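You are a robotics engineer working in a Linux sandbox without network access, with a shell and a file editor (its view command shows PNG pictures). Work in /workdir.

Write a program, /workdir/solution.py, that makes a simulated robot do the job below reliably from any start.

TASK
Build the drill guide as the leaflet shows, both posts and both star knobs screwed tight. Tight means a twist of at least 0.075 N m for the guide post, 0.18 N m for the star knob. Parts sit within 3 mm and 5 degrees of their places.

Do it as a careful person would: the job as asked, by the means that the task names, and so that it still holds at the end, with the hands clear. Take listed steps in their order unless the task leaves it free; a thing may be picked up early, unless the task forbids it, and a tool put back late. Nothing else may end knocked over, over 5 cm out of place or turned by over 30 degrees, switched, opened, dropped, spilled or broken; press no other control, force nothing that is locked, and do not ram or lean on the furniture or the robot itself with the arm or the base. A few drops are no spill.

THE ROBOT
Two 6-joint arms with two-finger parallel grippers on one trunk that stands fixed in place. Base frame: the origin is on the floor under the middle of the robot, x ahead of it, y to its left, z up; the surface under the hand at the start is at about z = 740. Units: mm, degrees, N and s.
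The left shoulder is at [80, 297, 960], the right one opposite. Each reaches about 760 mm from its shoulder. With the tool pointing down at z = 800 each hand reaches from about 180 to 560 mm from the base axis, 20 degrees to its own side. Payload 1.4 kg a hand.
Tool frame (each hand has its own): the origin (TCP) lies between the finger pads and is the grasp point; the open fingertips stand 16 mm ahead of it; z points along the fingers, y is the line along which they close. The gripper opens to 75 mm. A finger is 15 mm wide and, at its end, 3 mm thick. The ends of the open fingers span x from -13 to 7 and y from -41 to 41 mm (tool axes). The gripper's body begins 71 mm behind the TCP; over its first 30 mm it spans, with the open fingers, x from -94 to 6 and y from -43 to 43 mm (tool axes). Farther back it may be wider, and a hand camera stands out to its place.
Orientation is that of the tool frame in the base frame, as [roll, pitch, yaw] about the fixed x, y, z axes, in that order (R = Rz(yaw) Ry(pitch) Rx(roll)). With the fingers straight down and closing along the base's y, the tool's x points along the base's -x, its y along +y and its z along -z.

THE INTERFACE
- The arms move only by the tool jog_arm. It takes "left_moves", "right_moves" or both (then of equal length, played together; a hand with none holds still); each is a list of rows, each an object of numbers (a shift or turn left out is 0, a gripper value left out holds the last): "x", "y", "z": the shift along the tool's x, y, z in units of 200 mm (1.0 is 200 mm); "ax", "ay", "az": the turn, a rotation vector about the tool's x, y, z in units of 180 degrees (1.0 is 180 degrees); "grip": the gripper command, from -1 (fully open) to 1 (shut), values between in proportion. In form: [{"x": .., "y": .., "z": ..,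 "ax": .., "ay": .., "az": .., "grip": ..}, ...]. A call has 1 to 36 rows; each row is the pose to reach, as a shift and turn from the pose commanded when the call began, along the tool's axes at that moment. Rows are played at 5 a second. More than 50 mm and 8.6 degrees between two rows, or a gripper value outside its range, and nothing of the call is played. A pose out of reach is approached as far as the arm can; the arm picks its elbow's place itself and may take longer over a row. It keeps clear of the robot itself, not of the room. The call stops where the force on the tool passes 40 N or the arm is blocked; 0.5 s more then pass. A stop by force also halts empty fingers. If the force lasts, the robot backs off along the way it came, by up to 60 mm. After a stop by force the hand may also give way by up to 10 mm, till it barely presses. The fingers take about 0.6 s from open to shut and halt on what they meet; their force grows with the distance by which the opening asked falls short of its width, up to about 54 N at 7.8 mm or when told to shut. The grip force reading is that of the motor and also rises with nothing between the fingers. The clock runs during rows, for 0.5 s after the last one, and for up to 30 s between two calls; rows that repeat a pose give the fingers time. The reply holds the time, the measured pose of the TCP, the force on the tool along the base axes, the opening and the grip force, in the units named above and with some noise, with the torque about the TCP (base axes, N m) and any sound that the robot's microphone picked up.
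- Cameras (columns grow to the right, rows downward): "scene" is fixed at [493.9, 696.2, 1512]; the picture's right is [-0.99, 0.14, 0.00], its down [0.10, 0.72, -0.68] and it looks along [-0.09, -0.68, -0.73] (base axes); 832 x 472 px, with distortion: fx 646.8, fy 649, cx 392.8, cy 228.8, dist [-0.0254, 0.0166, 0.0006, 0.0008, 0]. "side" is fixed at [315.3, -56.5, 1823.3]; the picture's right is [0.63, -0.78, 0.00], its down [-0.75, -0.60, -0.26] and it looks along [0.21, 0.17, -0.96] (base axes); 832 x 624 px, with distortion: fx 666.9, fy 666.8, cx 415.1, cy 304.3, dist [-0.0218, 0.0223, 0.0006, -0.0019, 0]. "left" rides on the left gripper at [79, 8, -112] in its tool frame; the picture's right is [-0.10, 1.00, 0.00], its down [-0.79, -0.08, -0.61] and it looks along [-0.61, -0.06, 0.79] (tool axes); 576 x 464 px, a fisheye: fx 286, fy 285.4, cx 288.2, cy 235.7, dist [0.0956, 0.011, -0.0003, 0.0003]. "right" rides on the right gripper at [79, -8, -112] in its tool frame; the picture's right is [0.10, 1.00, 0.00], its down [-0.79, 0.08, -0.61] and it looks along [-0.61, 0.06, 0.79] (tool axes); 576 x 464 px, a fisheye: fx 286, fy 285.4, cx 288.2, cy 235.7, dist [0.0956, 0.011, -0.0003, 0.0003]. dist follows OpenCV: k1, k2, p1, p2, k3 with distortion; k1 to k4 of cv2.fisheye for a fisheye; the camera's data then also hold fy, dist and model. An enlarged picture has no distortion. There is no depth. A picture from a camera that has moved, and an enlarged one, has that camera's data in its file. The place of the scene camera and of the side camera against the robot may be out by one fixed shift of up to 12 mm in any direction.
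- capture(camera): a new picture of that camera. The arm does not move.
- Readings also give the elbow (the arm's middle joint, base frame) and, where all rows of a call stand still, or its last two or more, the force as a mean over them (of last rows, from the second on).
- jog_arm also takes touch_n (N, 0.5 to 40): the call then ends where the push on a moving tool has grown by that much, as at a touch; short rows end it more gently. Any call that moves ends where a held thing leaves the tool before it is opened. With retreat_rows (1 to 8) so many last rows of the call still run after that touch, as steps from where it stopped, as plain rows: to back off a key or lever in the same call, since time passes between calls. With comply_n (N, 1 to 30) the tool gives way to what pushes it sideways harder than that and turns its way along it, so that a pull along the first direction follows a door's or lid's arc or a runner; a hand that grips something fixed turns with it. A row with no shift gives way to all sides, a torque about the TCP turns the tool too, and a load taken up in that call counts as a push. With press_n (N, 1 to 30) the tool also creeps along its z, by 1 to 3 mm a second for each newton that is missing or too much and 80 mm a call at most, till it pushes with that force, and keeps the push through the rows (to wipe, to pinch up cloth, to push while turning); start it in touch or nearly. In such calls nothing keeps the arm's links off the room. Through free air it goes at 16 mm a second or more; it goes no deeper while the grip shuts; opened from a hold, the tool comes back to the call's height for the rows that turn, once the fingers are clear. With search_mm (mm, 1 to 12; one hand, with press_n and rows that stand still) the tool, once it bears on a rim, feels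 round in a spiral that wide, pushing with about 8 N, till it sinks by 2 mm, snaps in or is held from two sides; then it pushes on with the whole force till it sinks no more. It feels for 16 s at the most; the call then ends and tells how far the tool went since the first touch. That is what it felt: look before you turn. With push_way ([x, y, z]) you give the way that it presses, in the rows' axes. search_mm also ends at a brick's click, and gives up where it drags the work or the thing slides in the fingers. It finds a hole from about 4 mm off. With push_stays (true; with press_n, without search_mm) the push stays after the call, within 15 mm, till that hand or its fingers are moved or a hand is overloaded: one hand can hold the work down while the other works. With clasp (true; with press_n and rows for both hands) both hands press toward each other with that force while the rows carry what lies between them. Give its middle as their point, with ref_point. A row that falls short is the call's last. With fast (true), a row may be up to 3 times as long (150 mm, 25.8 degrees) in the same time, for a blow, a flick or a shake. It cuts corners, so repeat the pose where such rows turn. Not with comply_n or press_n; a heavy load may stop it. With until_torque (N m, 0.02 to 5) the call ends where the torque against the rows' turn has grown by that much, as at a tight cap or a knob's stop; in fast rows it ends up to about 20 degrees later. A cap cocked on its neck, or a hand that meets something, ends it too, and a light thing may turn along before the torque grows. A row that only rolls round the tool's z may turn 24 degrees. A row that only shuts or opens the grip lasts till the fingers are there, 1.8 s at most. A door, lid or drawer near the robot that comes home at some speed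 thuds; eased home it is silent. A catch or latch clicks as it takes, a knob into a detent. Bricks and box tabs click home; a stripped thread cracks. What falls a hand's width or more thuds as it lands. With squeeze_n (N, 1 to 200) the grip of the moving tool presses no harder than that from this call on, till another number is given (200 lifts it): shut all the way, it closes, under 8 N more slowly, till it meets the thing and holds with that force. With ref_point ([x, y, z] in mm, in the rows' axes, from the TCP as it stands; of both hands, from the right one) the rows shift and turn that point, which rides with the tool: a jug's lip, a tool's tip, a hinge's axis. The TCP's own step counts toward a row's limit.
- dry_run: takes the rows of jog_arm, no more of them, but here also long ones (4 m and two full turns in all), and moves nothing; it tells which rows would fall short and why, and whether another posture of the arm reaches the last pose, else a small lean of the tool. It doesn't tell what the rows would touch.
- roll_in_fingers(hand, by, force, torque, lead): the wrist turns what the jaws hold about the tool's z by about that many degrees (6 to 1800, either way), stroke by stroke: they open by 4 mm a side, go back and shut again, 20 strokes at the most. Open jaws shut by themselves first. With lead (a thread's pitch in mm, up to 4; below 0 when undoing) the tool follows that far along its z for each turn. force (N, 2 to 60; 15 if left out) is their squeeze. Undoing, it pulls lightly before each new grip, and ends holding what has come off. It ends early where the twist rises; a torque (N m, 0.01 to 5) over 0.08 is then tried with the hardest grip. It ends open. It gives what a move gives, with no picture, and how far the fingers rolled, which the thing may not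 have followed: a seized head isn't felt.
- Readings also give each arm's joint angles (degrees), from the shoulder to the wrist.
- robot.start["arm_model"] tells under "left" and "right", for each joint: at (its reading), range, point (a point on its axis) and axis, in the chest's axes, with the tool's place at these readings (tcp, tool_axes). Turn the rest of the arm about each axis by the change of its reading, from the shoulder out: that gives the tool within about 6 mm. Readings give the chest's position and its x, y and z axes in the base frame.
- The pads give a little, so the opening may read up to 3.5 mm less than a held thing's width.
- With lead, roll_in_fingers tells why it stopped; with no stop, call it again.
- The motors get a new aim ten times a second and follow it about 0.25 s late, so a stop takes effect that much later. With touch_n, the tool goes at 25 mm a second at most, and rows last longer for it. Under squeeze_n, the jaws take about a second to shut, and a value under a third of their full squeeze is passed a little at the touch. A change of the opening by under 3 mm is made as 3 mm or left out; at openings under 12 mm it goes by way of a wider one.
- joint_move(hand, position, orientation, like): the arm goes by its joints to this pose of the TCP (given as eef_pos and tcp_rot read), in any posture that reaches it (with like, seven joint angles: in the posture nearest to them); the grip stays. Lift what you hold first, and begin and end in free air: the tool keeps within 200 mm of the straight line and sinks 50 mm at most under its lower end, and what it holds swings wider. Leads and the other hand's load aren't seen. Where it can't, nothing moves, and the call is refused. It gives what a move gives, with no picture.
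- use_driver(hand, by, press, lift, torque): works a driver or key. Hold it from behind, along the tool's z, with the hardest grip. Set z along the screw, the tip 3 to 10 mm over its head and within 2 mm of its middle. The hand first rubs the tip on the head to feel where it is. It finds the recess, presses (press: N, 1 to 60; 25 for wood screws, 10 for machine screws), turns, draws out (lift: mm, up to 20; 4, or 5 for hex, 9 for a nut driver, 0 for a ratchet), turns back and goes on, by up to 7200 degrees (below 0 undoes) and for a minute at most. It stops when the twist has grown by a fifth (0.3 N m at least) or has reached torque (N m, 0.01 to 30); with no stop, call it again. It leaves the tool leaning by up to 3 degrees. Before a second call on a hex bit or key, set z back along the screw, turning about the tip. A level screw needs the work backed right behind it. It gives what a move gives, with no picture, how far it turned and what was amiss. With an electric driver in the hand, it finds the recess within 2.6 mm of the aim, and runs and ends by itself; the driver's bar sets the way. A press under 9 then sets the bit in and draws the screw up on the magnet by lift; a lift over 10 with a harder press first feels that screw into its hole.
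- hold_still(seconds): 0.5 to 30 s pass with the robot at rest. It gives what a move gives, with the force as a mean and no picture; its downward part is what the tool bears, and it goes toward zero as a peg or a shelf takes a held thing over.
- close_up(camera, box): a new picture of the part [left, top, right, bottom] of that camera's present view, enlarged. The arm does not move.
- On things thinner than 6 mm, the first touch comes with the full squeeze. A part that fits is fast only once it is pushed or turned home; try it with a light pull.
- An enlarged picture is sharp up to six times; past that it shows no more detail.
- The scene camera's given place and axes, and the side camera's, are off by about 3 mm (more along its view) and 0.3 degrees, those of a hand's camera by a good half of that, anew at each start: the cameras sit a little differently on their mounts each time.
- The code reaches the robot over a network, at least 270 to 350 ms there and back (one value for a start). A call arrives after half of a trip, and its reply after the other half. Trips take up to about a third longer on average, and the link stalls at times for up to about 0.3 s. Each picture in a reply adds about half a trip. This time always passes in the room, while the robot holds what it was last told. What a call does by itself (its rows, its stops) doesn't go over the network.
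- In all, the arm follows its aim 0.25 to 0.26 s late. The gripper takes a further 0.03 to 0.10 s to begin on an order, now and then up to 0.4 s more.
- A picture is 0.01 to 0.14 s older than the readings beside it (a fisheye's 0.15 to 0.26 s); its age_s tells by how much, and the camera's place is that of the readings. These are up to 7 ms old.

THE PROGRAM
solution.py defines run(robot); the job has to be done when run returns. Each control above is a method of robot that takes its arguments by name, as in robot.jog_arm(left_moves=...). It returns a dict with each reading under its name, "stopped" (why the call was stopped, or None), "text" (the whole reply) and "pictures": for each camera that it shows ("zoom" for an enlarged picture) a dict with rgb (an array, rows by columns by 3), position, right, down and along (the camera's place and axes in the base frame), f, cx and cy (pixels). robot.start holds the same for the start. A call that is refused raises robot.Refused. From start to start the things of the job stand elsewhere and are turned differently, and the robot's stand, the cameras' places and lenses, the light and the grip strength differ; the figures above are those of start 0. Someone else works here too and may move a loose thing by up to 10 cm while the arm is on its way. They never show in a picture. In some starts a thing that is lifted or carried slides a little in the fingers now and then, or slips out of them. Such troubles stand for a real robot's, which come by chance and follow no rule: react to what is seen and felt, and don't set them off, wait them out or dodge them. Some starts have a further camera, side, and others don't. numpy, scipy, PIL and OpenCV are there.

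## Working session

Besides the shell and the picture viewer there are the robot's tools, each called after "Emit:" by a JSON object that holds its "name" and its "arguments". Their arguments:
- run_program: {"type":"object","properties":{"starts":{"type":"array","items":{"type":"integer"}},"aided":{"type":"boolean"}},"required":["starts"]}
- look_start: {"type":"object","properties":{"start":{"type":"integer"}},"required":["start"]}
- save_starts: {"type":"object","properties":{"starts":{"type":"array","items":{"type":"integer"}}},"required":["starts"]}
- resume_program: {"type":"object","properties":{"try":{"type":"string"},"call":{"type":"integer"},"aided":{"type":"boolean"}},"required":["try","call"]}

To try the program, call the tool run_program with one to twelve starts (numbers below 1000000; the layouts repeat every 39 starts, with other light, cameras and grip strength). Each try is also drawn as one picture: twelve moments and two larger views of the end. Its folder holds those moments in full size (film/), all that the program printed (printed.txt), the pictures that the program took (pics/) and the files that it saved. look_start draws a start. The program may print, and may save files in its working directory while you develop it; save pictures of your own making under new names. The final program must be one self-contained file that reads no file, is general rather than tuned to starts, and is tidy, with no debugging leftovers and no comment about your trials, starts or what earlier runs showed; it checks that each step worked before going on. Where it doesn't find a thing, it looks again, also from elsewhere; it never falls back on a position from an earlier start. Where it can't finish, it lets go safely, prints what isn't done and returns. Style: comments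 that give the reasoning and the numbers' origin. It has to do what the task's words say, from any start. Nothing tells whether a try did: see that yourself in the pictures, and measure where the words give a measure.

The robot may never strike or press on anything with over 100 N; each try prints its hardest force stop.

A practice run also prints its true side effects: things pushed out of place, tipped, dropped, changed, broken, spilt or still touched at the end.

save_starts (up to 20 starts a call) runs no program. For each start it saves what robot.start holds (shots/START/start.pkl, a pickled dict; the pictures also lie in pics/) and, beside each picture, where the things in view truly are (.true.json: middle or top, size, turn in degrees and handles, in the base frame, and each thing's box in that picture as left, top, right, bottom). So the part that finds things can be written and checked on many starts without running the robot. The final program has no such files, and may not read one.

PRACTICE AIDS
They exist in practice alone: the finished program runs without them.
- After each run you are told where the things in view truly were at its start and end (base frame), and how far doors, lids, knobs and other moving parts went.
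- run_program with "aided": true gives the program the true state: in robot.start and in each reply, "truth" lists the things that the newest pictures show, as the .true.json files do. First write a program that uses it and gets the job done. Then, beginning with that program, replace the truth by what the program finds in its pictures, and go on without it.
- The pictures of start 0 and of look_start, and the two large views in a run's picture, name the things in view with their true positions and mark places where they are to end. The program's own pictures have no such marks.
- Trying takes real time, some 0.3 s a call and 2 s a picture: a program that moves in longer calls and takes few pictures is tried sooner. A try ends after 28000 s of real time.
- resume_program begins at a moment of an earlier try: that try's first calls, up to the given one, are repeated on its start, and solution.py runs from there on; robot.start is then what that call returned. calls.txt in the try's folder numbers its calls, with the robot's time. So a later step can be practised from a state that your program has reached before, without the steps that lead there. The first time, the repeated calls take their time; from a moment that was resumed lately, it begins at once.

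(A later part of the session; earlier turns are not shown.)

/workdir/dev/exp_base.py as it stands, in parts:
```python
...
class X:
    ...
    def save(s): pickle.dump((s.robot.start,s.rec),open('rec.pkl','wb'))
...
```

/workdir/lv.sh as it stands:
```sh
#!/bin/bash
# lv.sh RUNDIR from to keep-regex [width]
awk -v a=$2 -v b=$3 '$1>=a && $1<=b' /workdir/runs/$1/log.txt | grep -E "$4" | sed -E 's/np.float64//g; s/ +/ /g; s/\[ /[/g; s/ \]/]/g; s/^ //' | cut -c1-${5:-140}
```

Emit:
{"name": "run_program", "arguments": {"starts": [110,111,112,113,114,115,116,117,118,119], "aided": true}}

```text
start 110: the program ran to its end; ended at 1341 s after 738 calls; force stops 0; side effects: none; picture: runs/041_start110/film.png
truly, at the start (base frame, mm): drill guide base middle [430.0, 14.0, 753.0], turned -79.0 degrees; centre insert middle [440.0, 163.0, 752.0], turned -73.0 degrees; drill bush middle [570.0, 142.0, 770.0], turned -107.0 degrees; spring seat middle [356.0, 282.0, 747.0], turned -86.0 degrees; return spring middle [337.0, 205.0, 767.0], turned -77.0 degrees; spring seat middle [413.0, 265.0, 747.0], turned -90.0 degrees; return spring middle [309.0, 270.0, 767.0], turned -104.0 degrees; chuck carriage middle [672.0, -161.0, 806.0], turned -88.0 degrees; top yoke middle [383.0, -191.0, 748.0], turned -97.0 degrees; guide post middle [607.0, 261.0, 836.0], turned -17.0 degrees; star knob middle [465.0, -202.0, 750.0], turned -6.0 degrees; guide post middle [588.0, 199.0, 836.0], turned -17.0 degrees; star knob middle [481.0, -256.0, 750.0], turned 5.0 degrees; post rack middle [588.0, 199.0, 757.0], turned -107.0 degrees
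truly, at the end (base frame, mm): drill guide base middle [361.0, -2.0, 753.0], turned -91.0 degrees; centre insert middle [361.0, -2.0, 757.0], turned -134.0 degrees; drill bush middle [362.0, -3.0, 765.0], turned 166.0 degrees; spring seat middle [360.0, -62.0, 773.0], turned -153.0 degrees; return spring middle [362.0, 58.0, 807.0], turned -119.0 degrees; spring seat middle [362.0, 58.0, 773.0], turned -111.0 degrees; return spring middle [360.0, -63.0, 807.0], turned -113.0 degrees; chuck carriage middle [361.0, -2.0, 839.0], turned -90.0 degrees; top yoke middle [361.0, -2.0, 914.0], turned -91.0 degrees; guide post middle [362.0, 58.0, 843.0], turned -57.0 degrees; star knob middle [362.0, 58.0, 938.0], turned 19.0 degrees; guide post middle [360.0, -62.0, 843.0], turned -51.0 degrees; star knob middle [360.0, -62.0, 938.0], turned 69.0 degrees; post rack middle [588.0, 199.0, 757.0], turned -107.0 degrees
Trying again: the insert was dropped
Trying again: the bush was dropped
Trying again: the bush was dropped
Trying again: the post was dropped
Trying again: the post was dropped
Trying again: the post was dropped
Trying again: the post was dropped
Trying again: the post is no longer where it was
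Trying again: the seat was dropped
Trying again: the spring was dropped
Trying again: the carriage was dropped
Trying again: the yoke was dropped
Trying again: the knob was dropped

start 111: the program ran to its end; ended at 1452 s after 833 calls; force stops 0; side effects: none; picture: runs/041_start111/film.png
truly, at the start (base frame, mm): drill guide base middle [415.0, -54.0, 753.0], turned -91.0 degrees; centre insert middle [444.0, 120.0, 752.0], turned -106.0 degrees; drill bush middle [641.0, 43.0, 770.0], turned -62.0 degrees; spring seat middle [366.0, 165.0, 747.0], turned -84.0 degrees; return spring middle [412.0, 218.0, 767.0], turned -86.0 degrees; spring seat middle [472.0, 218.0, 747.0], turned -74.0 degrees; return spring middle [368.0, 214.0, 767.0], turned -59.0 degrees; chuck carriage middle [616.0, -136.0, 806.0], turned -95.0 degrees; top yoke middle [358.0, -247.0, 748.0], turned -97.0 degrees; guide post middle [582.0, 153.0, 836.0], turned 28.0 degrees; star knob middle [359.0, -372.0, 750.0], turned 2.0 degrees; guide post middle [613.0, 96.0, 836.0], turned 28.0 degrees; star knob middle [542.0, -262.0, 750.0], turned -40.0 degrees; carriage rest middle [616.0, -136.0, 776.0], turned -95.0 degrees; post rack middle [613.0, 96.0, 757.0], turned -62.0 degrees
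truly, at the end (base frame, mm): drill guide base middle [360.0, -6.0, 753.0], turned -90.0 degrees; centre insert middle [361.0, -6.0, 757.0], turned 176.0 degrees; drill bush middle [361.0, -6.0, 765.0], turned -122.0 degrees; spring seat middle [360.0, 54.0, 773.0], turned 13.0 degrees; return spring middle [361.0, -66.0, 807.0], turned -129.0 degrees; spring seat middle [361.0, -66.0, 773.0], turned -103.0 degrees; return spring middle [361.0, 54.0, 807.0], turned -61.0 degrees; chuck carriage middle [360.0, -6.0, 839.0], turned -90.0 degrees; top yoke middle [360.0, -6.0, 914.0], turned -90.0 degrees; guide post middle [360.0, 54.0, 843.0], turned -52.0 degrees; star knob middle [360.0, -66.0, 938.0], turned 60.0 degrees; guide post middle [360.0, -66.0, 843.0], turned -17.0 degrees; star knob middle [360.0, 54.0, 938.0], turned -50.0 degrees
Trying again: the insert was dropped
Trying again: the insert slipped out of the fingers
Trying again: the bush was dropped
Trying again: the bush was dropped
Trying again: the post was dropped
Trying again: the post was dropped
Trying again: the post was dropped
Trying again: the post was dropped
Trying again: the seat was dropped
Trying again: the spring was dropped
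Trying again: the carriage was dropped
Trying again: the yoke was dropped
Trying again: things have moved round the yoke
Trying again: the knob was dropped

start 112: the program ran to its end; ended at 1373 s after 736 calls; force stops 0; side effects: none; picture: runs/041_start112/film.png
truly, at the start (base frame, mm): drill guide base middle [434.0, 82.0, 753.0], turned -116.0 degrees; centre insert middle [457.0, 230.0, 752.0], turned -92.0 degrees; drill bush middle [636.0, 219.0, 770.0], turned -92.0 degrees; spring seat middle [488.0, 310.0, 747.0], turned -80.0 degrees; return spring middle [340.0, 215.0, 767.0], turned -89.0 degrees; spring seat middle [410.0, 367.0, 747.0], turned -80.0 degrees; return spring middle [336.0, 351.0, 767.0], turned -91.0 degrees; chuck carriage middle [592.0, -58.0, 806.0], turned -76.0 degrees; top yoke middle [460.0, -114.0, 748.0], turned -92.0 degrees; guide post middle [640.0, 344.0, 836.0], turned -2.0 degrees; star knob middle [347.0, -198.0, 750.0], turned -38.0 degrees; guide post middle [638.0, 279.0, 836.0], turned -2.0 degrees; star knob middle [424.0, -302.0, 750.0], turned 9.0 degrees; post rack middle [638.0, 279.0, 757.0], turned -92.0 degrees; carriage rest middle [592.0, -58.0, 776.0], turned -76.0 degrees
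truly, at the end (base frame, mm): drill guide base middle [343.0, -2.0, 753.0], turned -89.0 degrees; centre insert middle [344.0, -3.0, 757.0], turned -142.0 degrees; drill bush middle [344.0, -3.0, 765.0], turned -119.0 degrees; spring seat middle [345.0, -62.0, 773.0], turned -116.0 degrees; return spring middle [343.0, 59.0, 807.0], turned -134.0 degrees; spring seat middle [343.0, 58.0, 773.0], turned -118.0 degrees; return spring middle [344.0, -63.0, 807.0], turned -156.0 degrees; chuck carriage middle [343.0, -2.0, 839.0], turned -89.0 degrees; top yoke middle [343.0, -3.0, 914.0], turned -89.0 degrees; guide post middle [344.0, -62.0, 843.0], turned -39.0 degrees; star knob middle [344.0, -62.0, 938.0], turned 11.0 degrees; guide post middle [343.0, 58.0, 843.0], turned -91.0 degrees; star knob middle [343.0, 58.0, 938.0], turned 81.0 degrees; post rack middle [637.0, 279.0, 757.0], turned -92.0 degrees
Trying again: the insert was dropped
Trying again: things have moved round the insert
Trying again: the bush was dropped
Trying again: the bush was dropped
Trying again: the post was dropped
Trying again: the post was dropped
Trying again: the post was dropped
Trying again: the post was dropped
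Trying again: the seat was dropped
Trying again: the spring was dropped
Trying again: the carriage was dropped
Trying again: the yoke was dropped
Trying again: the knob was dropped

start 113: the program ran to its end; ended at 1710 s after 955 calls; force stops 0; side effects: none; picture: runs/041_start113/film.png
truly, at the start (base frame, mm): drill guide base middle [439.0, 22.0, 753.0], turned -111.0 degrees; centre insert middle [506.0, 179.0, 752.0], turned -85.0 degrees; drill bush middle [599.0, 125.0, 770.0], turned -100.0 degrees; spring seat middle [407.0, 245.0, 747.0], turned -70.0 degrees; return spring middle [413.0, 194.0, 767.0], turned -89.0 degrees; spring seat middle [474.0, 332.0, 747.0], turned -76.0 degrees; return spring middle [404.0, 348.0, 767.0], turned -121.0 degrees; chuck carriage middle [608.0, -225.0, 806.0], turned -86.0 degrees; top yoke middle [413.0, -168.0, 748.0], turned -83.0 degrees; guide post middle [620.0, 248.0, 836.0], turned -10.0 degrees; star knob middle [420.0, -334.0, 750.0], turned 26.0 degrees; guide post middle [609.0, 184.0, 836.0], turned -10.0 degrees; star knob middle [489.0, -253.0, 750.0], turned 12.0 degrees; post rack middle [609.0, 184.0, 757.0], turned -100.0 degrees; carriage rest middle [608.0, -225.0, 776.0], turned -86.0 degrees
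truly, at the end (base frame, mm): drill guide base middle [363.0, 19.0, 753.0], turned -90.0 degrees; centre insert middle [362.0, 20.0, 757.0], turned -53.0 degrees; drill bush middle [362.0, 20.0, 765.0], turned -140.0 degrees; spring seat middle [362.0, 79.0, 773.0], turned 68.0 degrees; return spring middle [364.0, -41.0, 807.0], turned -138.0 degrees; spring seat middle [363.0, -41.0, 773.0], turned -142.0 degrees; return spring middle [363.0, 79.0, 807.0], turned -148.0 degrees; chuck carriage middle [363.0, 19.0, 839.0], turned -90.0 degrees; top yoke middle [363.0, 19.0, 914.0], turned -90.0 degrees; guide post middle [362.0, 79.0, 843.0], turned -43.0 degrees; star knob middle [363.0, -41.0, 938.0], turned 70.0 degrees; guide post middle [363.0, -41.0, 843.0], turned -105.0 degrees; star knob middle [362.0, 79.0, 938.0], turned 141.0 degrees; carriage rest middle [605.0, -225.0, 776.0], turned -86.0 degrees; post rack middle [609.0, 184.0, 757.0], turned -100.0 degrees
Trying again: the insert was dropped
Trying again: the bush was dropped
Trying again: the bush was dropped
Trying again: the post was dropped
Trying again: the post was dropped
Trying again: the post had to be pushed to a freer place
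Trying again: the post was dropped
Trying again: the post was dropped
Trying again: the post is no longer where it was
Trying again: the post would not go in
Trying again: the seat was dropped
Trying again: the spring was dropped
Trying again: the carriage was dropped
Trying again: the yoke was dropped
Trying again: things have moved round the yoke
Trying again: the knob is no longer where it was
Trying again: the knob was dropped

start 114: the program ran to its end; ended at 565 s after 343 calls; force stops 0; side effects: none; picture: runs/041_start114/film.png
truly, at the start (base frame, mm): drill guide base middle [455.0, 0.0, 753.0], turned -91.0 degrees; centre insert middle [347.0, 48.0, 752.0], turned -56.0 degrees; drill bush middle [644.0, 145.0, 770.0], turned -73.0 degrees; spring seat middle [465.0, 149.0, 747.0], turned -96.0 degrees; return spring middle [363.0, 185.0, 767.0], turned -103.0 degrees; spring seat middle [524.0, 175.0, 747.0], turned -114.0 degrees; return spring middle [430.0, 270.0, 767.0], turned -71.0 degrees; chuck carriage middle [652.0, -243.0, 806.0], turned -113.0 degrees; top yoke middle [357.0, -255.0, 748.0], turned -48.0 degrees; guide post middle [608.0, 265.0, 836.0], turned 17.0 degrees; star knob middle [470.0, -247.0, 750.0], turned -33.0 degrees; guide post middle [626.0, 203.0, 836.0], turned 17.0 degrees; star knob middle [544.0, -352.0, 750.0], turned -28.0 degrees; post rack middle [626.0, 203.0, 757.0], turned -73.0 degrees; carriage rest middle [652.0, -243.0, 776.0], turned -113.0 degrees
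truly, at the end (base frame, mm): drill guide base middle [455.0, 0.0, 753.0], turned -91.0 degrees; centre insert middle [454.0, 0.0, 757.0], turned -69.0 degrees; drill bush middle [454.0, 0.0, 765.0], turned -159.0 degrees; spring seat middle [465.0, 149.0, 747.0], turned -96.0 degrees; return spring middle [363.0, 185.0, 767.0], turned -103.0 degrees; spring seat middle [524.0, 175.0, 747.0], turned -114.0 degrees; return spring middle [430.0, 270.0, 767.0], turned -71.0 degrees; chuck carriage middle [652.0, -243.0, 806.0], turned -113.0 degrees; top yoke middle [357.0, -255.0, 748.0], turned -48.0 degrees; guide post middle [607.0, 265.0, 836.0], turned 17.0 degrees; star knob middle [470.0, -247.0, 750.0], turned -33.0 degrees; guide post middle [609.0, 231.0, 846.0], turned 19.0 degrees; star knob middle [544.0, -352.0, 750.0], turned -28.0 degrees; post rack middle [626.0, 202.0, 757.0], turned -73.0 degrees; carriage rest middle [652.0, -243.0, 776.0], turned -113.0 degrees
Trying again: the insert was dropped
Trying again: the bush was dropped
Trying again: the bush was dropped
Trying again: things have moved round the bush
Trying again: the bush can't be brought to its place from where it seems to be
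Trying again: the bush can't be brought to its place from where it seems to be
Trying again: the bush can't be brought to its place from where it seems to be
Trying again: the bush is no longer where it was
Trying again: the bush can't be brought to its place from where it seems to be
Trying again: the bush can't be brought to its place from where it seems to be
Trying again: the post was dropped
Trying again: the post was dropped

start 115: the program ran to its end; ended at 660 s after 431 calls; force stops 0; side effects: none; picture: runs/041_start115/film.png
truly, at the start (base frame, mm): drill guide base middle [467.0, 44.0, 753.0], turned -83.0 degrees; centre insert middle [533.0, 196.0, 752.0], turned -80.0 degrees; drill bush middle [659.0, 198.0, 770.0], turned -76.0 degrees; spring seat middle [523.0, 265.0, 747.0], turned -57.0 degrees; return spring middle [382.0, 247.0, 767.0], turned -108.0 degrees; spring seat middle [449.0, 254.0, 747.0], turned -117.0 degrees; return spring middle [460.0, 195.0, 767.0], turned -63.0 degrees; chuck carriage middle [640.0, -82.0, 806.0], turned -58.0 degrees; top yoke middle [483.0, -202.0, 748.0], turned -79.0 degrees; guide post middle [628.0, 319.0, 836.0], turned 14.0 degrees; star knob middle [381.0, -331.0, 750.0], turned 18.0 degrees; guide post middle [644.0, 256.0, 836.0], turned 14.0 degrees; star knob middle [627.0, -327.0, 750.0], turned -23.0 degrees; post rack middle [644.0, 256.0, 757.0], turned -76.0 degrees; carriage rest middle [640.0, -82.0, 776.0], turned -58.0 degrees
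truly, at the end (base frame, mm): drill guide base middle [365.0, 3.0, 753.0], turned -90.0 degrees; centre insert middle [364.0, 3.0, 757.0], turned -35.0 degrees; drill bush middle [364.0, 3.0, 765.0], turned -123.0 degrees; spring seat middle [523.0, 265.0, 747.0], turned -57.0 degrees; return spring middle [382.0, 247.0, 767.0], turned -108.0 degrees; spring seat middle [449.0, 254.0, 747.0], turned -117.0 degrees; return spring middle [460.0, 195.0, 767.0], turned -63.0 degrees; chuck carriage middle [640.0, -82.0, 806.0], turned -58.0 degrees; top yoke middle [483.0, -202.0, 748.0], turned -79.0 degrees; guide post middle [631.0, 322.0, 837.0], turned 14.0 degrees; star knob middle [381.0, -331.0, 750.0], turned 18.0 degrees; guide post middle [972.0, 264.0, 746.0], turned 167.0 degrees; star knob middle [627.0, -327.0, 750.0], turned -23.0 degrees; post rack middle [644.0, 256.0, 757.0], turned -76.0 degrees
Trying again: things have moved round the insert
Trying again: the insert was dropped
Trying again: the bush was dropped
Trying again: the bush was dropped
Trying again: the post was dropped
Trying again: the post was dropped
Trying again: the post did not come between the fingers
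Trying again: the post is no longer where it was
Trying again: the post did not come between the fingers
Trying again: the post is no longer where it was
Trying again: the post is no longer where it was
Trying again: the post did not come between the fingers
Trying again: the post did not come between the fingers

start 116: the program ran to its end; ended at 985 s after 543 calls; force stops 0; side effects: none; picture: runs/041_start116/film.png
truly, at the start (base frame, mm): drill guide base middle [408.0, -22.0, 753.0], turned -106.0 degrees; centre insert middle [387.0, 140.0, 752.0], turned -89.0 degrees; drill bush middle [570.0, 18.0, 770.0], turned -108.0 degrees; spring seat middle [384.0, 199.0, 747.0], turned -110.0 degrees; return spring middle [312.0, 196.0, 767.0], turned -109.0 degrees; spring seat middle [462.0, 237.0, 747.0], turned -125.0 degrees; return spring middle [490.0, 141.0, 767.0], turned -82.0 degrees; chuck carriage middle [630.0, -207.0, 806.0], turned -65.0 degrees; top yoke middle [476.0, -250.0, 748.0], turned -105.0 degrees; guide post middle [610.0, 137.0, 836.0], turned -18.0 degrees; star knob middle [370.0, -236.0, 750.0], turned 18.0 degrees; guide post middle [589.0, 75.0, 836.0], turned -18.0 degrees; star knob middle [382.0, -287.0, 750.0], turned 13.0 degrees; post rack middle [589.0, 75.0, 757.0], turned -108.0 degrees
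truly, at the end (base frame, mm): drill guide base middle [359.0, 1.0, 753.0], turned -90.0 degrees; centre insert middle [359.0, 1.0, 757.0], turned -143.0 degrees; drill bush middle [570.0, 18.0, 770.0], turned -111.0 degrees; spring seat middle [384.0, 199.0, 747.0], turned -110.0 degrees; return spring middle [312.0, 196.0, 767.0], turned -109.0 degrees; spring seat middle [462.0, 237.0, 747.0], turned -125.0 degrees; return spring middle [490.0, 141.0, 767.0], turned -82.0 degrees; chuck carriage middle [630.0, -207.0, 806.0], turned -65.0 degrees; top yoke middle [476.0, -250.0, 748.0], turned -105.0 degrees; guide post middle [609.0, 137.0, 836.0], turned -18.0 degrees; star knob middle [370.0, -236.0, 750.0], turned 18.0 degrees; guide post middle [692.0, 88.0, 746.0], turned -32.0 degrees; star knob middle [382.0, -287.0, 750.0], turned 13.0 degrees; carriage rest middle [630.0, -207.0, 776.0], turned -65.0 degrees
Trying again: the insert was dropped
Trying again: the bush was dropped
Trying again: the bush was dropped
Trying again: the bush is no longer where it was
Trying again: the bush is nowhere to be seen
Trying again: the bush is no longer where it was
Trying again: the bush is nowhere to be seen
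Trying again: the bush is no longer where it was
Trying again: the bush is no longer where it was
Trying again: the bush is nowhere to be seen
Trying again: the post was dropped
Trying again: the post was dropped
Trying again: the post is no longer where it was
Trying again: the post can't be brought to its place from where it seems to be
Trying again: the post can't be brought to its place from where it seems to be
Trying again: the post is no longer where it was
Trying again: the post is no longer where it was
Trying again: the post is no longer where it was
Trying again: the post can't be brought to its place from where it seems to be

start 117: the program ran to its end; ended at 654 s after 369 calls; force stops 0; side effects: none; picture: runs/041_start117/film.png
truly, at the start (base frame, mm): drill guide base middle [474.0, 3.0, 753.0], turned -98.0 degrees; centre insert middle [495.0, 184.0, 752.0], turned -59.0 degrees; drill bush middle [682.0, 202.0, 770.0], turned -81.0 degrees; spring seat middle [429.0, 233.0, 747.0], turned -120.0 degrees; return spring middle [371.0, 208.0, 767.0], turned -65.0 degrees; spring seat middle [440.0, 293.0, 747.0], turned -62.0 degrees; return spring middle [362.0, 322.0, 767.0], turned -71.0 degrees; chuck carriage middle [700.0, -139.0, 806.0], turned -65.0 degrees; top yoke middle [442.0, -204.0, 748.0], turned -111.0 degrees; guide post middle [664.0, 325.0, 836.0], turned 9.0 degrees; star knob middle [541.0, -185.0, 750.0], turned 31.0 degrees; guide post middle [673.0, 261.0, 836.0], turned 9.0 degrees; star knob middle [506.0, -314.0, 750.0], turned 0.0 degrees; post rack middle [673.0, 261.0, 757.0], turned -81.0 degrees
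truly, at the end (base frame, mm): drill guide base middle [356.0, -2.0, 753.0], turned -90.0 degrees; centre insert middle [357.0, -2.0, 757.0], turned -61.0 degrees; drill bush middle [357.0, -2.0, 765.0], turned -144.0 degrees; spring seat middle [429.0, 233.0, 747.0], turned -120.0 degrees; return spring middle [371.0, 208.0, 767.0], turned -65.0 degrees; spring seat middle [440.0, 293.0, 747.0], turned -62.0 degrees; return spring middle [362.0, 322.0, 767.0], turned -71.0 degrees; chuck carriage middle [700.0, -139.0, 806.0], turned -65.0 degrees; top yoke middle [442.0, -204.0, 748.0], turned -111.0 degrees; guide post middle [695.0, 333.0, 847.0], turned 5.0 degrees; star knob middle [541.0, -185.0, 750.0], turned 31.0 degrees; guide post middle [356.0, -62.0, 843.0], turned -70.0 degrees; star knob middle [506.0, -314.0, 750.0], turned 0.0 degrees
Trying again: the insert was dropped
Trying again: the bush was dropped
Trying again: the bush was dropped
Trying again: the post was dropped
Trying again: the post was dropped
Trying again: the post is no longer where it was
Trying again: the post is no longer where it was
Trying again: the post is no longer where it was
Trying again: the post is no longer where it was
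Trying again: the post is no longer where it was
Trying again: the post is no longer where it was
Trying again: the post is no longer where it was
Trying again: the post is no longer where it was
Trying again: the post is no longer where it was

start 118: the program ran to its end; ended at 1156 s after 660 calls; force stops 0; side effects: none; picture: runs/041_start118/film.png
truly, at the start (base frame, mm): drill guide base middle [433.0, -26.0, 753.0], turned -88.0 degrees; centre insert middle [448.0, 119.0, 752.0], turned -96.0 degrees; drill bush middle [596.0, 76.0, 770.0], turned -110.0 degrees; spring seat middle [432.0, 243.0, 747.0], turned -111.0 degrees; return spring middle [417.0, 198.0, 767.0], turned -107.0 degrees; spring seat middle [510.0, 306.0, 747.0], turned -108.0 degrees; return spring middle [513.0, 130.0, 767.0], turned -127.0 degrees; chuck carriage middle [613.0, -257.0, 806.0], turned -127.0 degrees; top yoke middle [469.0, -255.0, 748.0], turned -100.0 degrees; guide post middle [638.0, 194.0, 836.0], turned -20.0 degrees; star knob middle [347.0, -278.0, 750.0], turned 20.0 degrees; guide post middle [616.0, 133.0, 836.0], turned -20.0 degrees; star knob middle [553.0, -380.0, 750.0], turned 32.0 degrees; carriage rest middle [613.0, -257.0, 776.0], turned -127.0 degrees; post rack middle [616.0, 133.0, 757.0], turned -110.0 degrees
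truly, at the end (base frame, mm): drill guide base middle [364.0, -2.0, 753.0], turned -89.0 degrees; centre insert middle [364.0, -2.0, 757.0], turned -84.0 degrees; drill bush middle [364.0, -3.0, 765.0], turned 166.0 degrees; spring seat middle [432.0, 243.0, 747.0], turned -111.0 degrees; return spring middle [417.0, 198.0, 767.0], turned -107.0 degrees; spring seat middle [510.0, 306.0, 747.0], turned -108.0 degrees; return spring middle [513.0, 130.0, 767.0], turned -127.0 degrees; chuck carriage middle [613.0, -257.0, 806.0], turned -127.0 degrees; top yoke middle [469.0, -255.0, 748.0], turned -100.0 degrees; guide post middle [364.0, -62.0, 843.0], turned -60.0 degrees; star knob middle [347.0, -278.0, 750.0], turned 20.0 degrees; guide post middle [646.0, 164.0, 843.0], turned -20.0 degrees; star knob middle [553.0, -380.0, 750.0], turned 32.0 degrees; carriage rest middle [613.0, -257.0, 776.0], turned -127.0 degrees
Trying again: the insert was dropped
Trying again: the bush was dropped
Trying again: the bush was dropped
Trying again: the post was dropped
Trying again: the post was dropped
Trying again: the post can't be brought to its place from where it seems to be
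Trying again: the post can't be brought to its place from where it seems to be
Trying again: the post can't be brought to its place from where it seems to be
Trying again: the post can't be brought to its place from where it seems to be
Trying again: the post can't be brought to its place from where it seems to be
Trying again: the post is no longer where it was
Trying again: the post is no longer where it was
Trying again: the post is no longer where it was
Trying again: the post is no longer where it was
Trying again: the post is no longer where it was
Trying again: the post is no longer where it was
Trying again: the post is no longer where it was
Trying again: the post is no longer where it was
Trying again: the post is no longer where it was
Trying again: the post is no longer where it was

start 119: the program ran to its end; ended at 796 s after 494 calls; force stops 1, the hardest at 45 N; side effects: none; picture: runs/041_start119/film.png
truly, at the start (base frame, mm): drill guide base middle [451.0, -37.0, 753.0], turned -98.0 degrees; centre insert middle [361.0, 126.0, 752.0], turned -101.0 degrees; drill bush middle [610.0, 114.0, 770.0], turned -91.0 degrees; spring seat middle [504.0, 124.0, 747.0], turned -103.0 degrees; return spring middle [443.0, 228.0, 767.0], turned -96.0 degrees; spring seat middle [521.0, 180.0, 747.0], turned -60.0 degrees; return spring middle [422.0, 296.0, 767.0], turned -106.0 degrees; chuck carriage middle [639.0, -162.0, 806.0], turned -113.0 degrees; top yoke middle [404.0, -260.0, 748.0], turned -85.0 degrees; guide post middle [612.0, 239.0, 836.0], turned -1.0 degrees; star knob middle [541.0, -369.0, 750.0], turned -21.0 degrees; guide post middle [611.0, 174.0, 836.0], turned -1.0 degrees; star knob middle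 [519.0, -262.0, 750.0], turned -19.0 degrees; post rack middle [611.0, 174.0, 757.0], turned -91.0 degrees
truly, at the end (base frame, mm): drill guide base middle [362.0, -16.0, 753.0], turned -112.0 degrees; centre insert middle [363.0, -15.0, 757.0], turned -165.0 degrees; drill bush middle [363.0, -16.0, 765.0], turned -166.0 degrees; spring seat middle [504.0, 124.0, 747.0], turned -103.0 degrees; return spring middle [443.0, 228.0, 767.0], turned -96.0 degrees; spring seat middle [521.0, 180.0, 747.0], turned -60.0 degrees; return spring middle [422.0, 296.0, 767.0], turned -106.0 degrees; chuck carriage middle [639.0, -162.0, 806.0], turned -113.0 degrees; top yoke middle [404.0, -260.0, 748.0], turned -85.0 degrees; guide post middle [279.0, 395.0, 746.0], turned 159.0 degrees; star knob middle [541.0, -369.0, 750.0], turned -21.0 degrees; guide post middle [611.0, 174.0, 837.0], turned -1.0 degrees; star knob middle [519.0, -262.0, 750.0], turned -19.0 degrees; post rack middle [611.0, 174.0, 757.0], turned -91.0 degrees
Trying again: the insert was dropped
Trying again: the bush was dropped
Trying again: the bush was dropped
Trying again: the bush would not go in
Trying again: the post is no longer where it was
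Trying again: the post was dropped
Trying again: the post was dropped
Trying again: the post can't be brought to its place from where it seems to be
Trying again: the post is no longer where it was
Trying again: the post would not go in
Trying again: the post would not go in
Trying again: the post would not go in
Trying again: the post would not go in
```

```bash
cd /workdir; grep -h -A12 CRASH runs/041_*/log.txt | head -30; for d in runs/041_start*; do echo -n "${d##*start}: "; grep -E "HOLE|INJECT drop (bush|post)" $d/log.txt | awk '{ if ($3=="HOLE") printf "%s:%s%s ", $1, substr($6,1,1), $7; else printf "| %s k%s ", $5, $(NF-1)}' | cut -c1-330; echo; done
```

```text
343   559 CRASH Traceback (most recent call last):
  File "/workdir/dev/x13.py", line 39, in run
    try: s.build()
         ~~~~~~~^^
  File "/workdir/dev/x13.py", line 31, in build
    try: s.persist(s.build_in,place,tries=s.cfg.get('tries',6)+len(s.lifts_rest))
         ~~~~~~~~~^^^^^^^^^^^^^^^^^^^^^^^^^^^^^^^^^^^^^^^^^^^^^^^^^^^^^^^^^^^^^^^
  File "/workdir/dev/core.py", line 2514, in persist
    return action(*arguments)
  File "/workdir/dev/core.py", line 2611, in build_in
    arm = self.fetch(place)
  File "/workdir/dev/core.py", line 2604, in fetch
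    self.nudge(part)
110: | bush k1 102:T0.51 | bush k4 117:T0.48 | post k1 181:T0.72 | post k4 193:T0.74 | post k2 293:F0.11 294:T0.74 | post k3 307:F0.12 308:T0.63 

111: | bush k2 127:T0.48 | bush k4 154:T0.49 | post k2 220:T0.77 | post k4 232:T0.63 | post k1 335:F0.08 336:T0.59 | post k3 350:F0.08 351:F0.37 357:F0.09 358:T0.71 

112: | bush k1 102:T0.55 | bush k4 115:T0.49 | post k1 164:T0.78 | post k4 188:T0.82 | post k2 290:T0.7 | post k3 303:T0.84 

113: | bush k2 104:T0.56 | bush k4 120:F0.27 | post k2 196:T0.66 | post k4 211:F0.1 218:F0.1 235:F0.09 241:F0.09 251:F0.17 275:F0.0 | post k1 377:F0.08 378:T0.62 | post k3 397:F0.07 398:T0.62 

114: | bush k1 85:T0.55 | bush k4 107:F0.28 112:F0.25 119:F0.24 124:F0.27 129:F0.31 135:F0.16 138:F0.28 142:F0.24 149:F0.22 153:F0.3 158:F0.33 163:F0.28 167:F0.17 | post k1 256:T0.72 | post k4 270:F0.13 276:F0.15 282:F0.15 289:F0.1 296:F0.13 304:F0.06 311:F0.05 318:F0.16 324:F0.0 340:T0.47 

115: | bush k2 114:T0.54 | bush k4 129:F0.28 | post k2 212:T0.67 | post k4 225:F0.06 231:F0.05 237:F0.0 243:F0.11 248:F0.05 254:F0.06 261:F0.06 267:F0.05 274:F0.0 280:F0.06 286:F0.07 292:F0.08 299:F0.0 313:F0.06 331:F0.06 348:F0.07 360:F0.06 375:F0.08 392:F0.06 413:F0.06 

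116: | bush k1 113:T0.54 | bush k4 127:F0.5 139:F0.0 146:F0.0 153:F0.0 161:F0.0 168:F0.0 177:F0.0 186:F0.0 192:F0.0 200:F0.0 206:F0.0 213:F0.0 219:F0.0 224:F0.0 234:F0.0 241:F0.0 249:F0.0 257:F0.0 263:F0.0 271:F0.0 280:F0.0 288:F0.0 294:F0.0 301:F0.0 308:F0.0 315:F0.0 320:F0.0 341:F0.0 349:F0.0 355:F0.0 363:F0.0 370:F0.0 379:F0.0 388

117: | bush k2 99:T0.58 | bush k4 112:T0.53 | post k2 153:T0.67 | post k4 165:F0.44 171:T0.52 265:F0.04 281:F0.04 294:F0.13 301:F0.18 323:F0.14 335:F0.13 348:F0.15 353:F0.03 

118: | bush k1 104:T0.55 | bush k4 118:T0.57 | post k1 182:T0.7 | post k4 195:F0.13 201:F0.13 207:F0.13 215:F0.44 223:F0.11 230:F0.13 239:F0.34 247:F0.1 253:F0.13 259:F0.13 266:F0.0 273:F0.34 281:F0.1 287:F0.14 293:F0.13 299:F0.11 305:F0.13 311:F0.43 319:F0.12 326:F0.14 333:F0.33 341:F0.1 347:F0.14 353:F0.13 359:F0.12 365:T0.43 506:F

119: | bush k2 104:T0.53 | bush k4 120:F0.23 123:F0.27 128:F0.29 | post k2 226:T0.73 | post k4 262:F0.15 268:F0.16 274:F0.02 280:F0.09 286:F0.17 293:F0.13 299:F0.08 305:F0.16 311:F0.17 323:F0.32 330:F0.14 336:F0.15 342:F0.08 348:F0.18 355:F0.16 
```

```bash
cd /workdir; ls runs/041_start114/film; python3 - <<'EOF'
from PIL import Image
import glob
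ims=[]
for s in (114,115,116,117,118,119):
    f=sorted(glob.glob(f'runs/041_start{s}/film/*'))
    f=[x for x in f if 'scene' in x or True]
    im=Image.open(f'runs/041_start{s}/film.png'); ims.append(im.crop((0,610,480,990)))
W=Image.new('RGB',(1440,760))
for i,im in enumerate(ims): W.paste(im,(480*(i%3),380*(i//3)))
W.save('pics/m.png')
EOF
```

```text
00_0s.png
01_24s.png
02_53s.png
03_80s.png
04_107s.png
05_136s.png
06_177s.png
07_231s.png
08_311s.png
09_388s.png
10_479s.png
11_565s.png
```

View /workdir/pics/m.png

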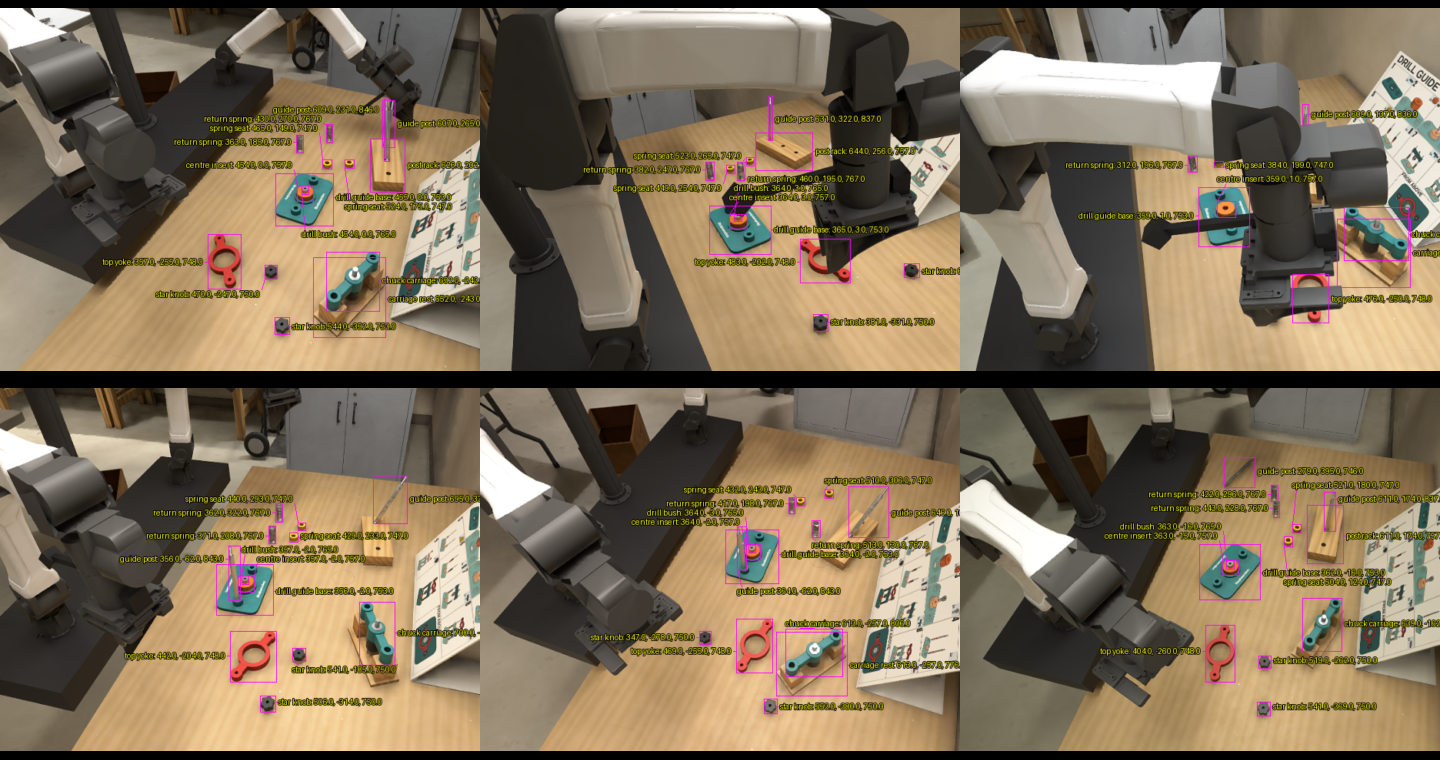

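```bash
cd /workdir; grep -A40 CRASH runs/041_start114/log.txt | tail -9; echo; ./lv.sh 041_start116 122 140 "bush|HOLE|FAILED" 110 | awk '!/False/ || /sup 0.[4-9]/' | head -24; echo; ./lv.sh 041_start119 100 500 "FAILED|STOP|TRUTH|believed|plan|relay|STUCK|lifted|released|nudge|SLID|HELD" 150 | head -70
```

```text
    H = self.sway()
  File "/workdir/dev/core.py", line 950, in sway
    return self.thing.sway() - adjoint(inv(self.thing.pose) @ self.camera.pose) @ self.camera.sway()
           ~~~~~~~~~~~~~~~^^
  File "/workdir/dev/core.py", line 674, in sway
    J[:, self.belief.rows[self]] += np.eye(6)
         ~~~~~~~~~~~~~~~~^^^^^^
KeyError: <core.Thing object at 0x7f8824c4ae90>


122 187 fit left bush sup 0.58 n 64 sur 1.3 col 1.00 True
122 187 bush believed [570.73 19.55 770.26] foot 754.3 lean 0.1 true [570. 19. 770.] [754. 786.] 0 -108.0
124 194 INJECT drop bush [570.39 18.95 817.86] 4 6
124 194 FAILED the bush was dropped
127 197 fit left bush sup 0.41 n 51 sur 1.0 col 1.00 False
127 197 fit left bush sup 0.50 n 51 sur 0.9 col 1.00 DOUBT2False
128 197 fit left bush sup 0.32 n 67 sur 1.1 col 1.00 True
128 197 try bush [396.85 2.88] 3 0.32
128 197 fit left bush sup 0.34 n 45 sur 2.3 col 1.00 True
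128 197 try bush [386.67 2.54] 45 0.34
128 197 try bush [388.34 -3.08] 45 0.00
128 197 try bush [392.59 -7.11] 45 0.00
128 197 fit left bush sup 0.41 n 73 sur 1.8 col 1.00 True
128 197 try bush [398.29 -8.47] 45 0.41
128 197 fit left bush sup 0.36 n 71 sur 1.3 col 1.00 True
128 197 try bush [403.9 -6.8] 45 0.36
128 197 fit left bush sup 0.35 n 59 sur 1.4 col 1.00 True
128 197 try bush [407.93 -2.55] 45 0.35
128 197 fit left bush sup 0.36 n 71 sur 1.5 col 1.00 True
128 197 try bush [409.3 3.15] 45 0.36
128 197 fit left bush sup 0.31 n 84 sur 2.0 col 1.00 True
128 197 try bush [407.63 8.76] 45 0.31
128 197 fit left bush sup 0.31 n 91 sur 0.2 col 1.00 True
128 197 try bush [403.38 12.79] 45 0.31

100 147 TRUTH moved post [611. 179. 837.] tilt 4 yaw -1.0
100 147 FAILED the bush was dropped
104 150 plan bush left -13.51 (80, 36, None, 0)
115 167 bush believed [606.78 113.4 770.44] foot 754.4 lean 0.0 true [610. 113. 770.] [754. 786.] 0 -91.0
117 173 FAILED the bush was dropped
130 188 bush believed [616.98 115.86 782.62] foot 779.8 lean 79.9 true [621. 114. 781.] [768. 795.] 73 -91.0
130 188 relay bush left -21.56 (270, 120, 25, 0) to [274.72 385.15 745.91] 80
143 220 bush believed [617.08 114.89 782.27] foot 779.2 lean 78.9 true [621. 114. 781.] [768. 795.] 73 -91.0
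146 225 lifted 17.8 [1.25 -0.27 -2.24] [-0.18 0.01 0.57 -0.11 0.85 0.02]
146 225 bush believed [614.28 115.08 826.31] foot 823.7 lean 80.6 true [618. 115. 826.] [812. 839.] 74 -92.0
154 240 bush believed [279.35 399.59 749.09] foot 746.4 lean 80.3 true [281. 399. 748.] [737. 760.] 81 -20.0
154 240 plan bush left -11.5 (270, 48, 25, 0)
164 255 bush believed [275.34 403.6 749.61] foot 747.0 lean 80.7 true [281. 399. 748.] [737. 760.] 81 -20.0
167 259 lifted 17.8 [1.18 0.89 -2.24] [0.71 -0.01 0.39 -0.01 -0.33 -0.13]
167 259 bush believed [275.64 404.13 798.53] foot 795.8 lean 80.1 true [281. 399. 797.] [786. 809.] 81 -21.0
183 288 STUCK 13.29
184 291 FAILED the bush would not go in
204 314 released [1.49 0.] [1.2 0.03 0.33] [361, -20] z749 t0 y-140
204 314 plan post left -5.48 (90, 36, None, 0)
209 326 FAILED the post is no longer where it was
212 331 plan post left -5.68 (100, 36, None, 0)
220 343 post believed [611.63 240.26 837.06] foot 746.6 lean 0.2 true [612. 239. 836.] [746. 927.] 0 -1.0
222 349 FAILED the post was dropped
244 376 plan post left -6.7 (60, 36, None, 0)
257 397 post believed [611.69 239.46 836.86] foot 746.4 lean 0.2 true [612. 239. 836.] [746. 927.] 0 -1.0
259 403 FAILED the post was dropped
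287 437 post believed [690.96 232.51 752.53] foot 755.3 lean 91.8 true [713. 240. 765.] [736. 794.] 104 -142.0
290 447 post believed [721.79 236.13 761.03] foot 779.3 lean 101.7 true [713. 240. 765.] [736. 794.] 104 -142.0
290 447 FAILED the post can't be brought to its place from where it seems to be
312 486 post believed [691.83 233.39 751.81] foot 754.2 lean 91.5 true [713. 240. 765.] [736. 794.] 104 -142.0
318 505 post believed [715.27 242.51 765.65] foot 744.6 lean 76.6 true [713. 240. 765.] [736. 794.] 104 -142.0
318 505 plan post left -22.43 (90, -30, 90, 0)
327 516 FAILED the post is no longer where it was
351 549 post believed [699.37 244.06 750.17] foot 749.3 lean 89.5 true [713. 240. 765.] [736. 794.] 104 -142.0
356 558 post believed [690.07 232.49 753.36] foot 756.6 lean 92.1 true [713. 240. 765.] [736. 794.] 104 -142.0
362 579 post believed [713.65 240.52 764.64] foot 786.5 lean 104.0 true [713. 240. 765.] [736. 794.] 104 -142.0
362 579 relay post left -31.91 (60, 144, 85, 0) to [248.16 315.29 746.] 90
371 600 post believed [698.07 241.56 762.94] foot 784.2 lean 103.6 true [713. 240. 765.] [736. 794.] 104 -142.0
374 605 lifted 10.8 [0.28 -0.46 -3.39] [0.86 -0.27 -1.31 -0.15 1.02 -0.27]
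374 605 post believed [693.5 240.87 806.32] foot 829.7 lean 105.0 true [708. 240. 806.] [775. 837.] 105 -137.0
379 618 STOP jog_arm stopped in row 13 (left hand): the force on the tool passed its limit at 45 N (the readings are from after the
382 621 post believed [274.14 396.61 748.54] foot 748.8 lean 90.2 true [286. 415. 746.] [740. 752.] 90 159.0
382 621 plan post left -18.8 (60, 60, 90, 0)
395 641 post believed [279.13 401.4 748.55] foot 748.4 lean 89.9 true [286. 415. 746.] [740. 752.] 90 159.0
398 645 lifted 11.0 [0.35 0.6 -3.02] [-17.78 -0.86 -0.31 0.2 -7.44 -0.77]
398 645 post believed [284.9 416.87 796.34] foot 783.6 lean 81.9 true [287. 417. 790.] [783. 798.] 89 151.0
415 674 STUCK 3.6
416 677 FAILED the post would not go in
430 693 STUCK 3.56
431 696 TRUTH moved bush [354. -10. 774.] tilt 7 yaw -147.0
431 696 TRUTH moved insert [353. -10. 766.] tilt 7 yaw -154.0
431 696 TRUTH moved base [352. -10. 762.] tilt 7 yaw -98.0
431 696 FAILED the post would not go in
432 698 TRUTH moved bush [365. -16. 780.] tilt 10 yaw -161.0
432 698 TRUTH moved insert [364. -17. 772.] tilt 10 yaw -167.0
432 698 TRUTH moved base [363. -16. 768.] tilt 10 yaw -111.0
435 701 TRUTH moved bush [364. -16. 765.] tilt 0 yaw -166.0
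435 701 TRUTH moved insert [363. -16. 757.] tilt 0 yaw -164.0
435 701 TRUTH moved base [363. -16. 753.] tilt 0 yaw -111.0
452 720 STUCK -0.83
453 724 FAILED the post would not go in
467 741 STUCK 11.64
468 744 FAILED the post would not go in
482 763 STUCK 6.14
483 766 FAILED the post would not go in
492 786 post believed [277.29 400.31 748.36] foot 747.4 lean 89.4 true [279. 395. 746.] [739. 753.] 90 159.0
```

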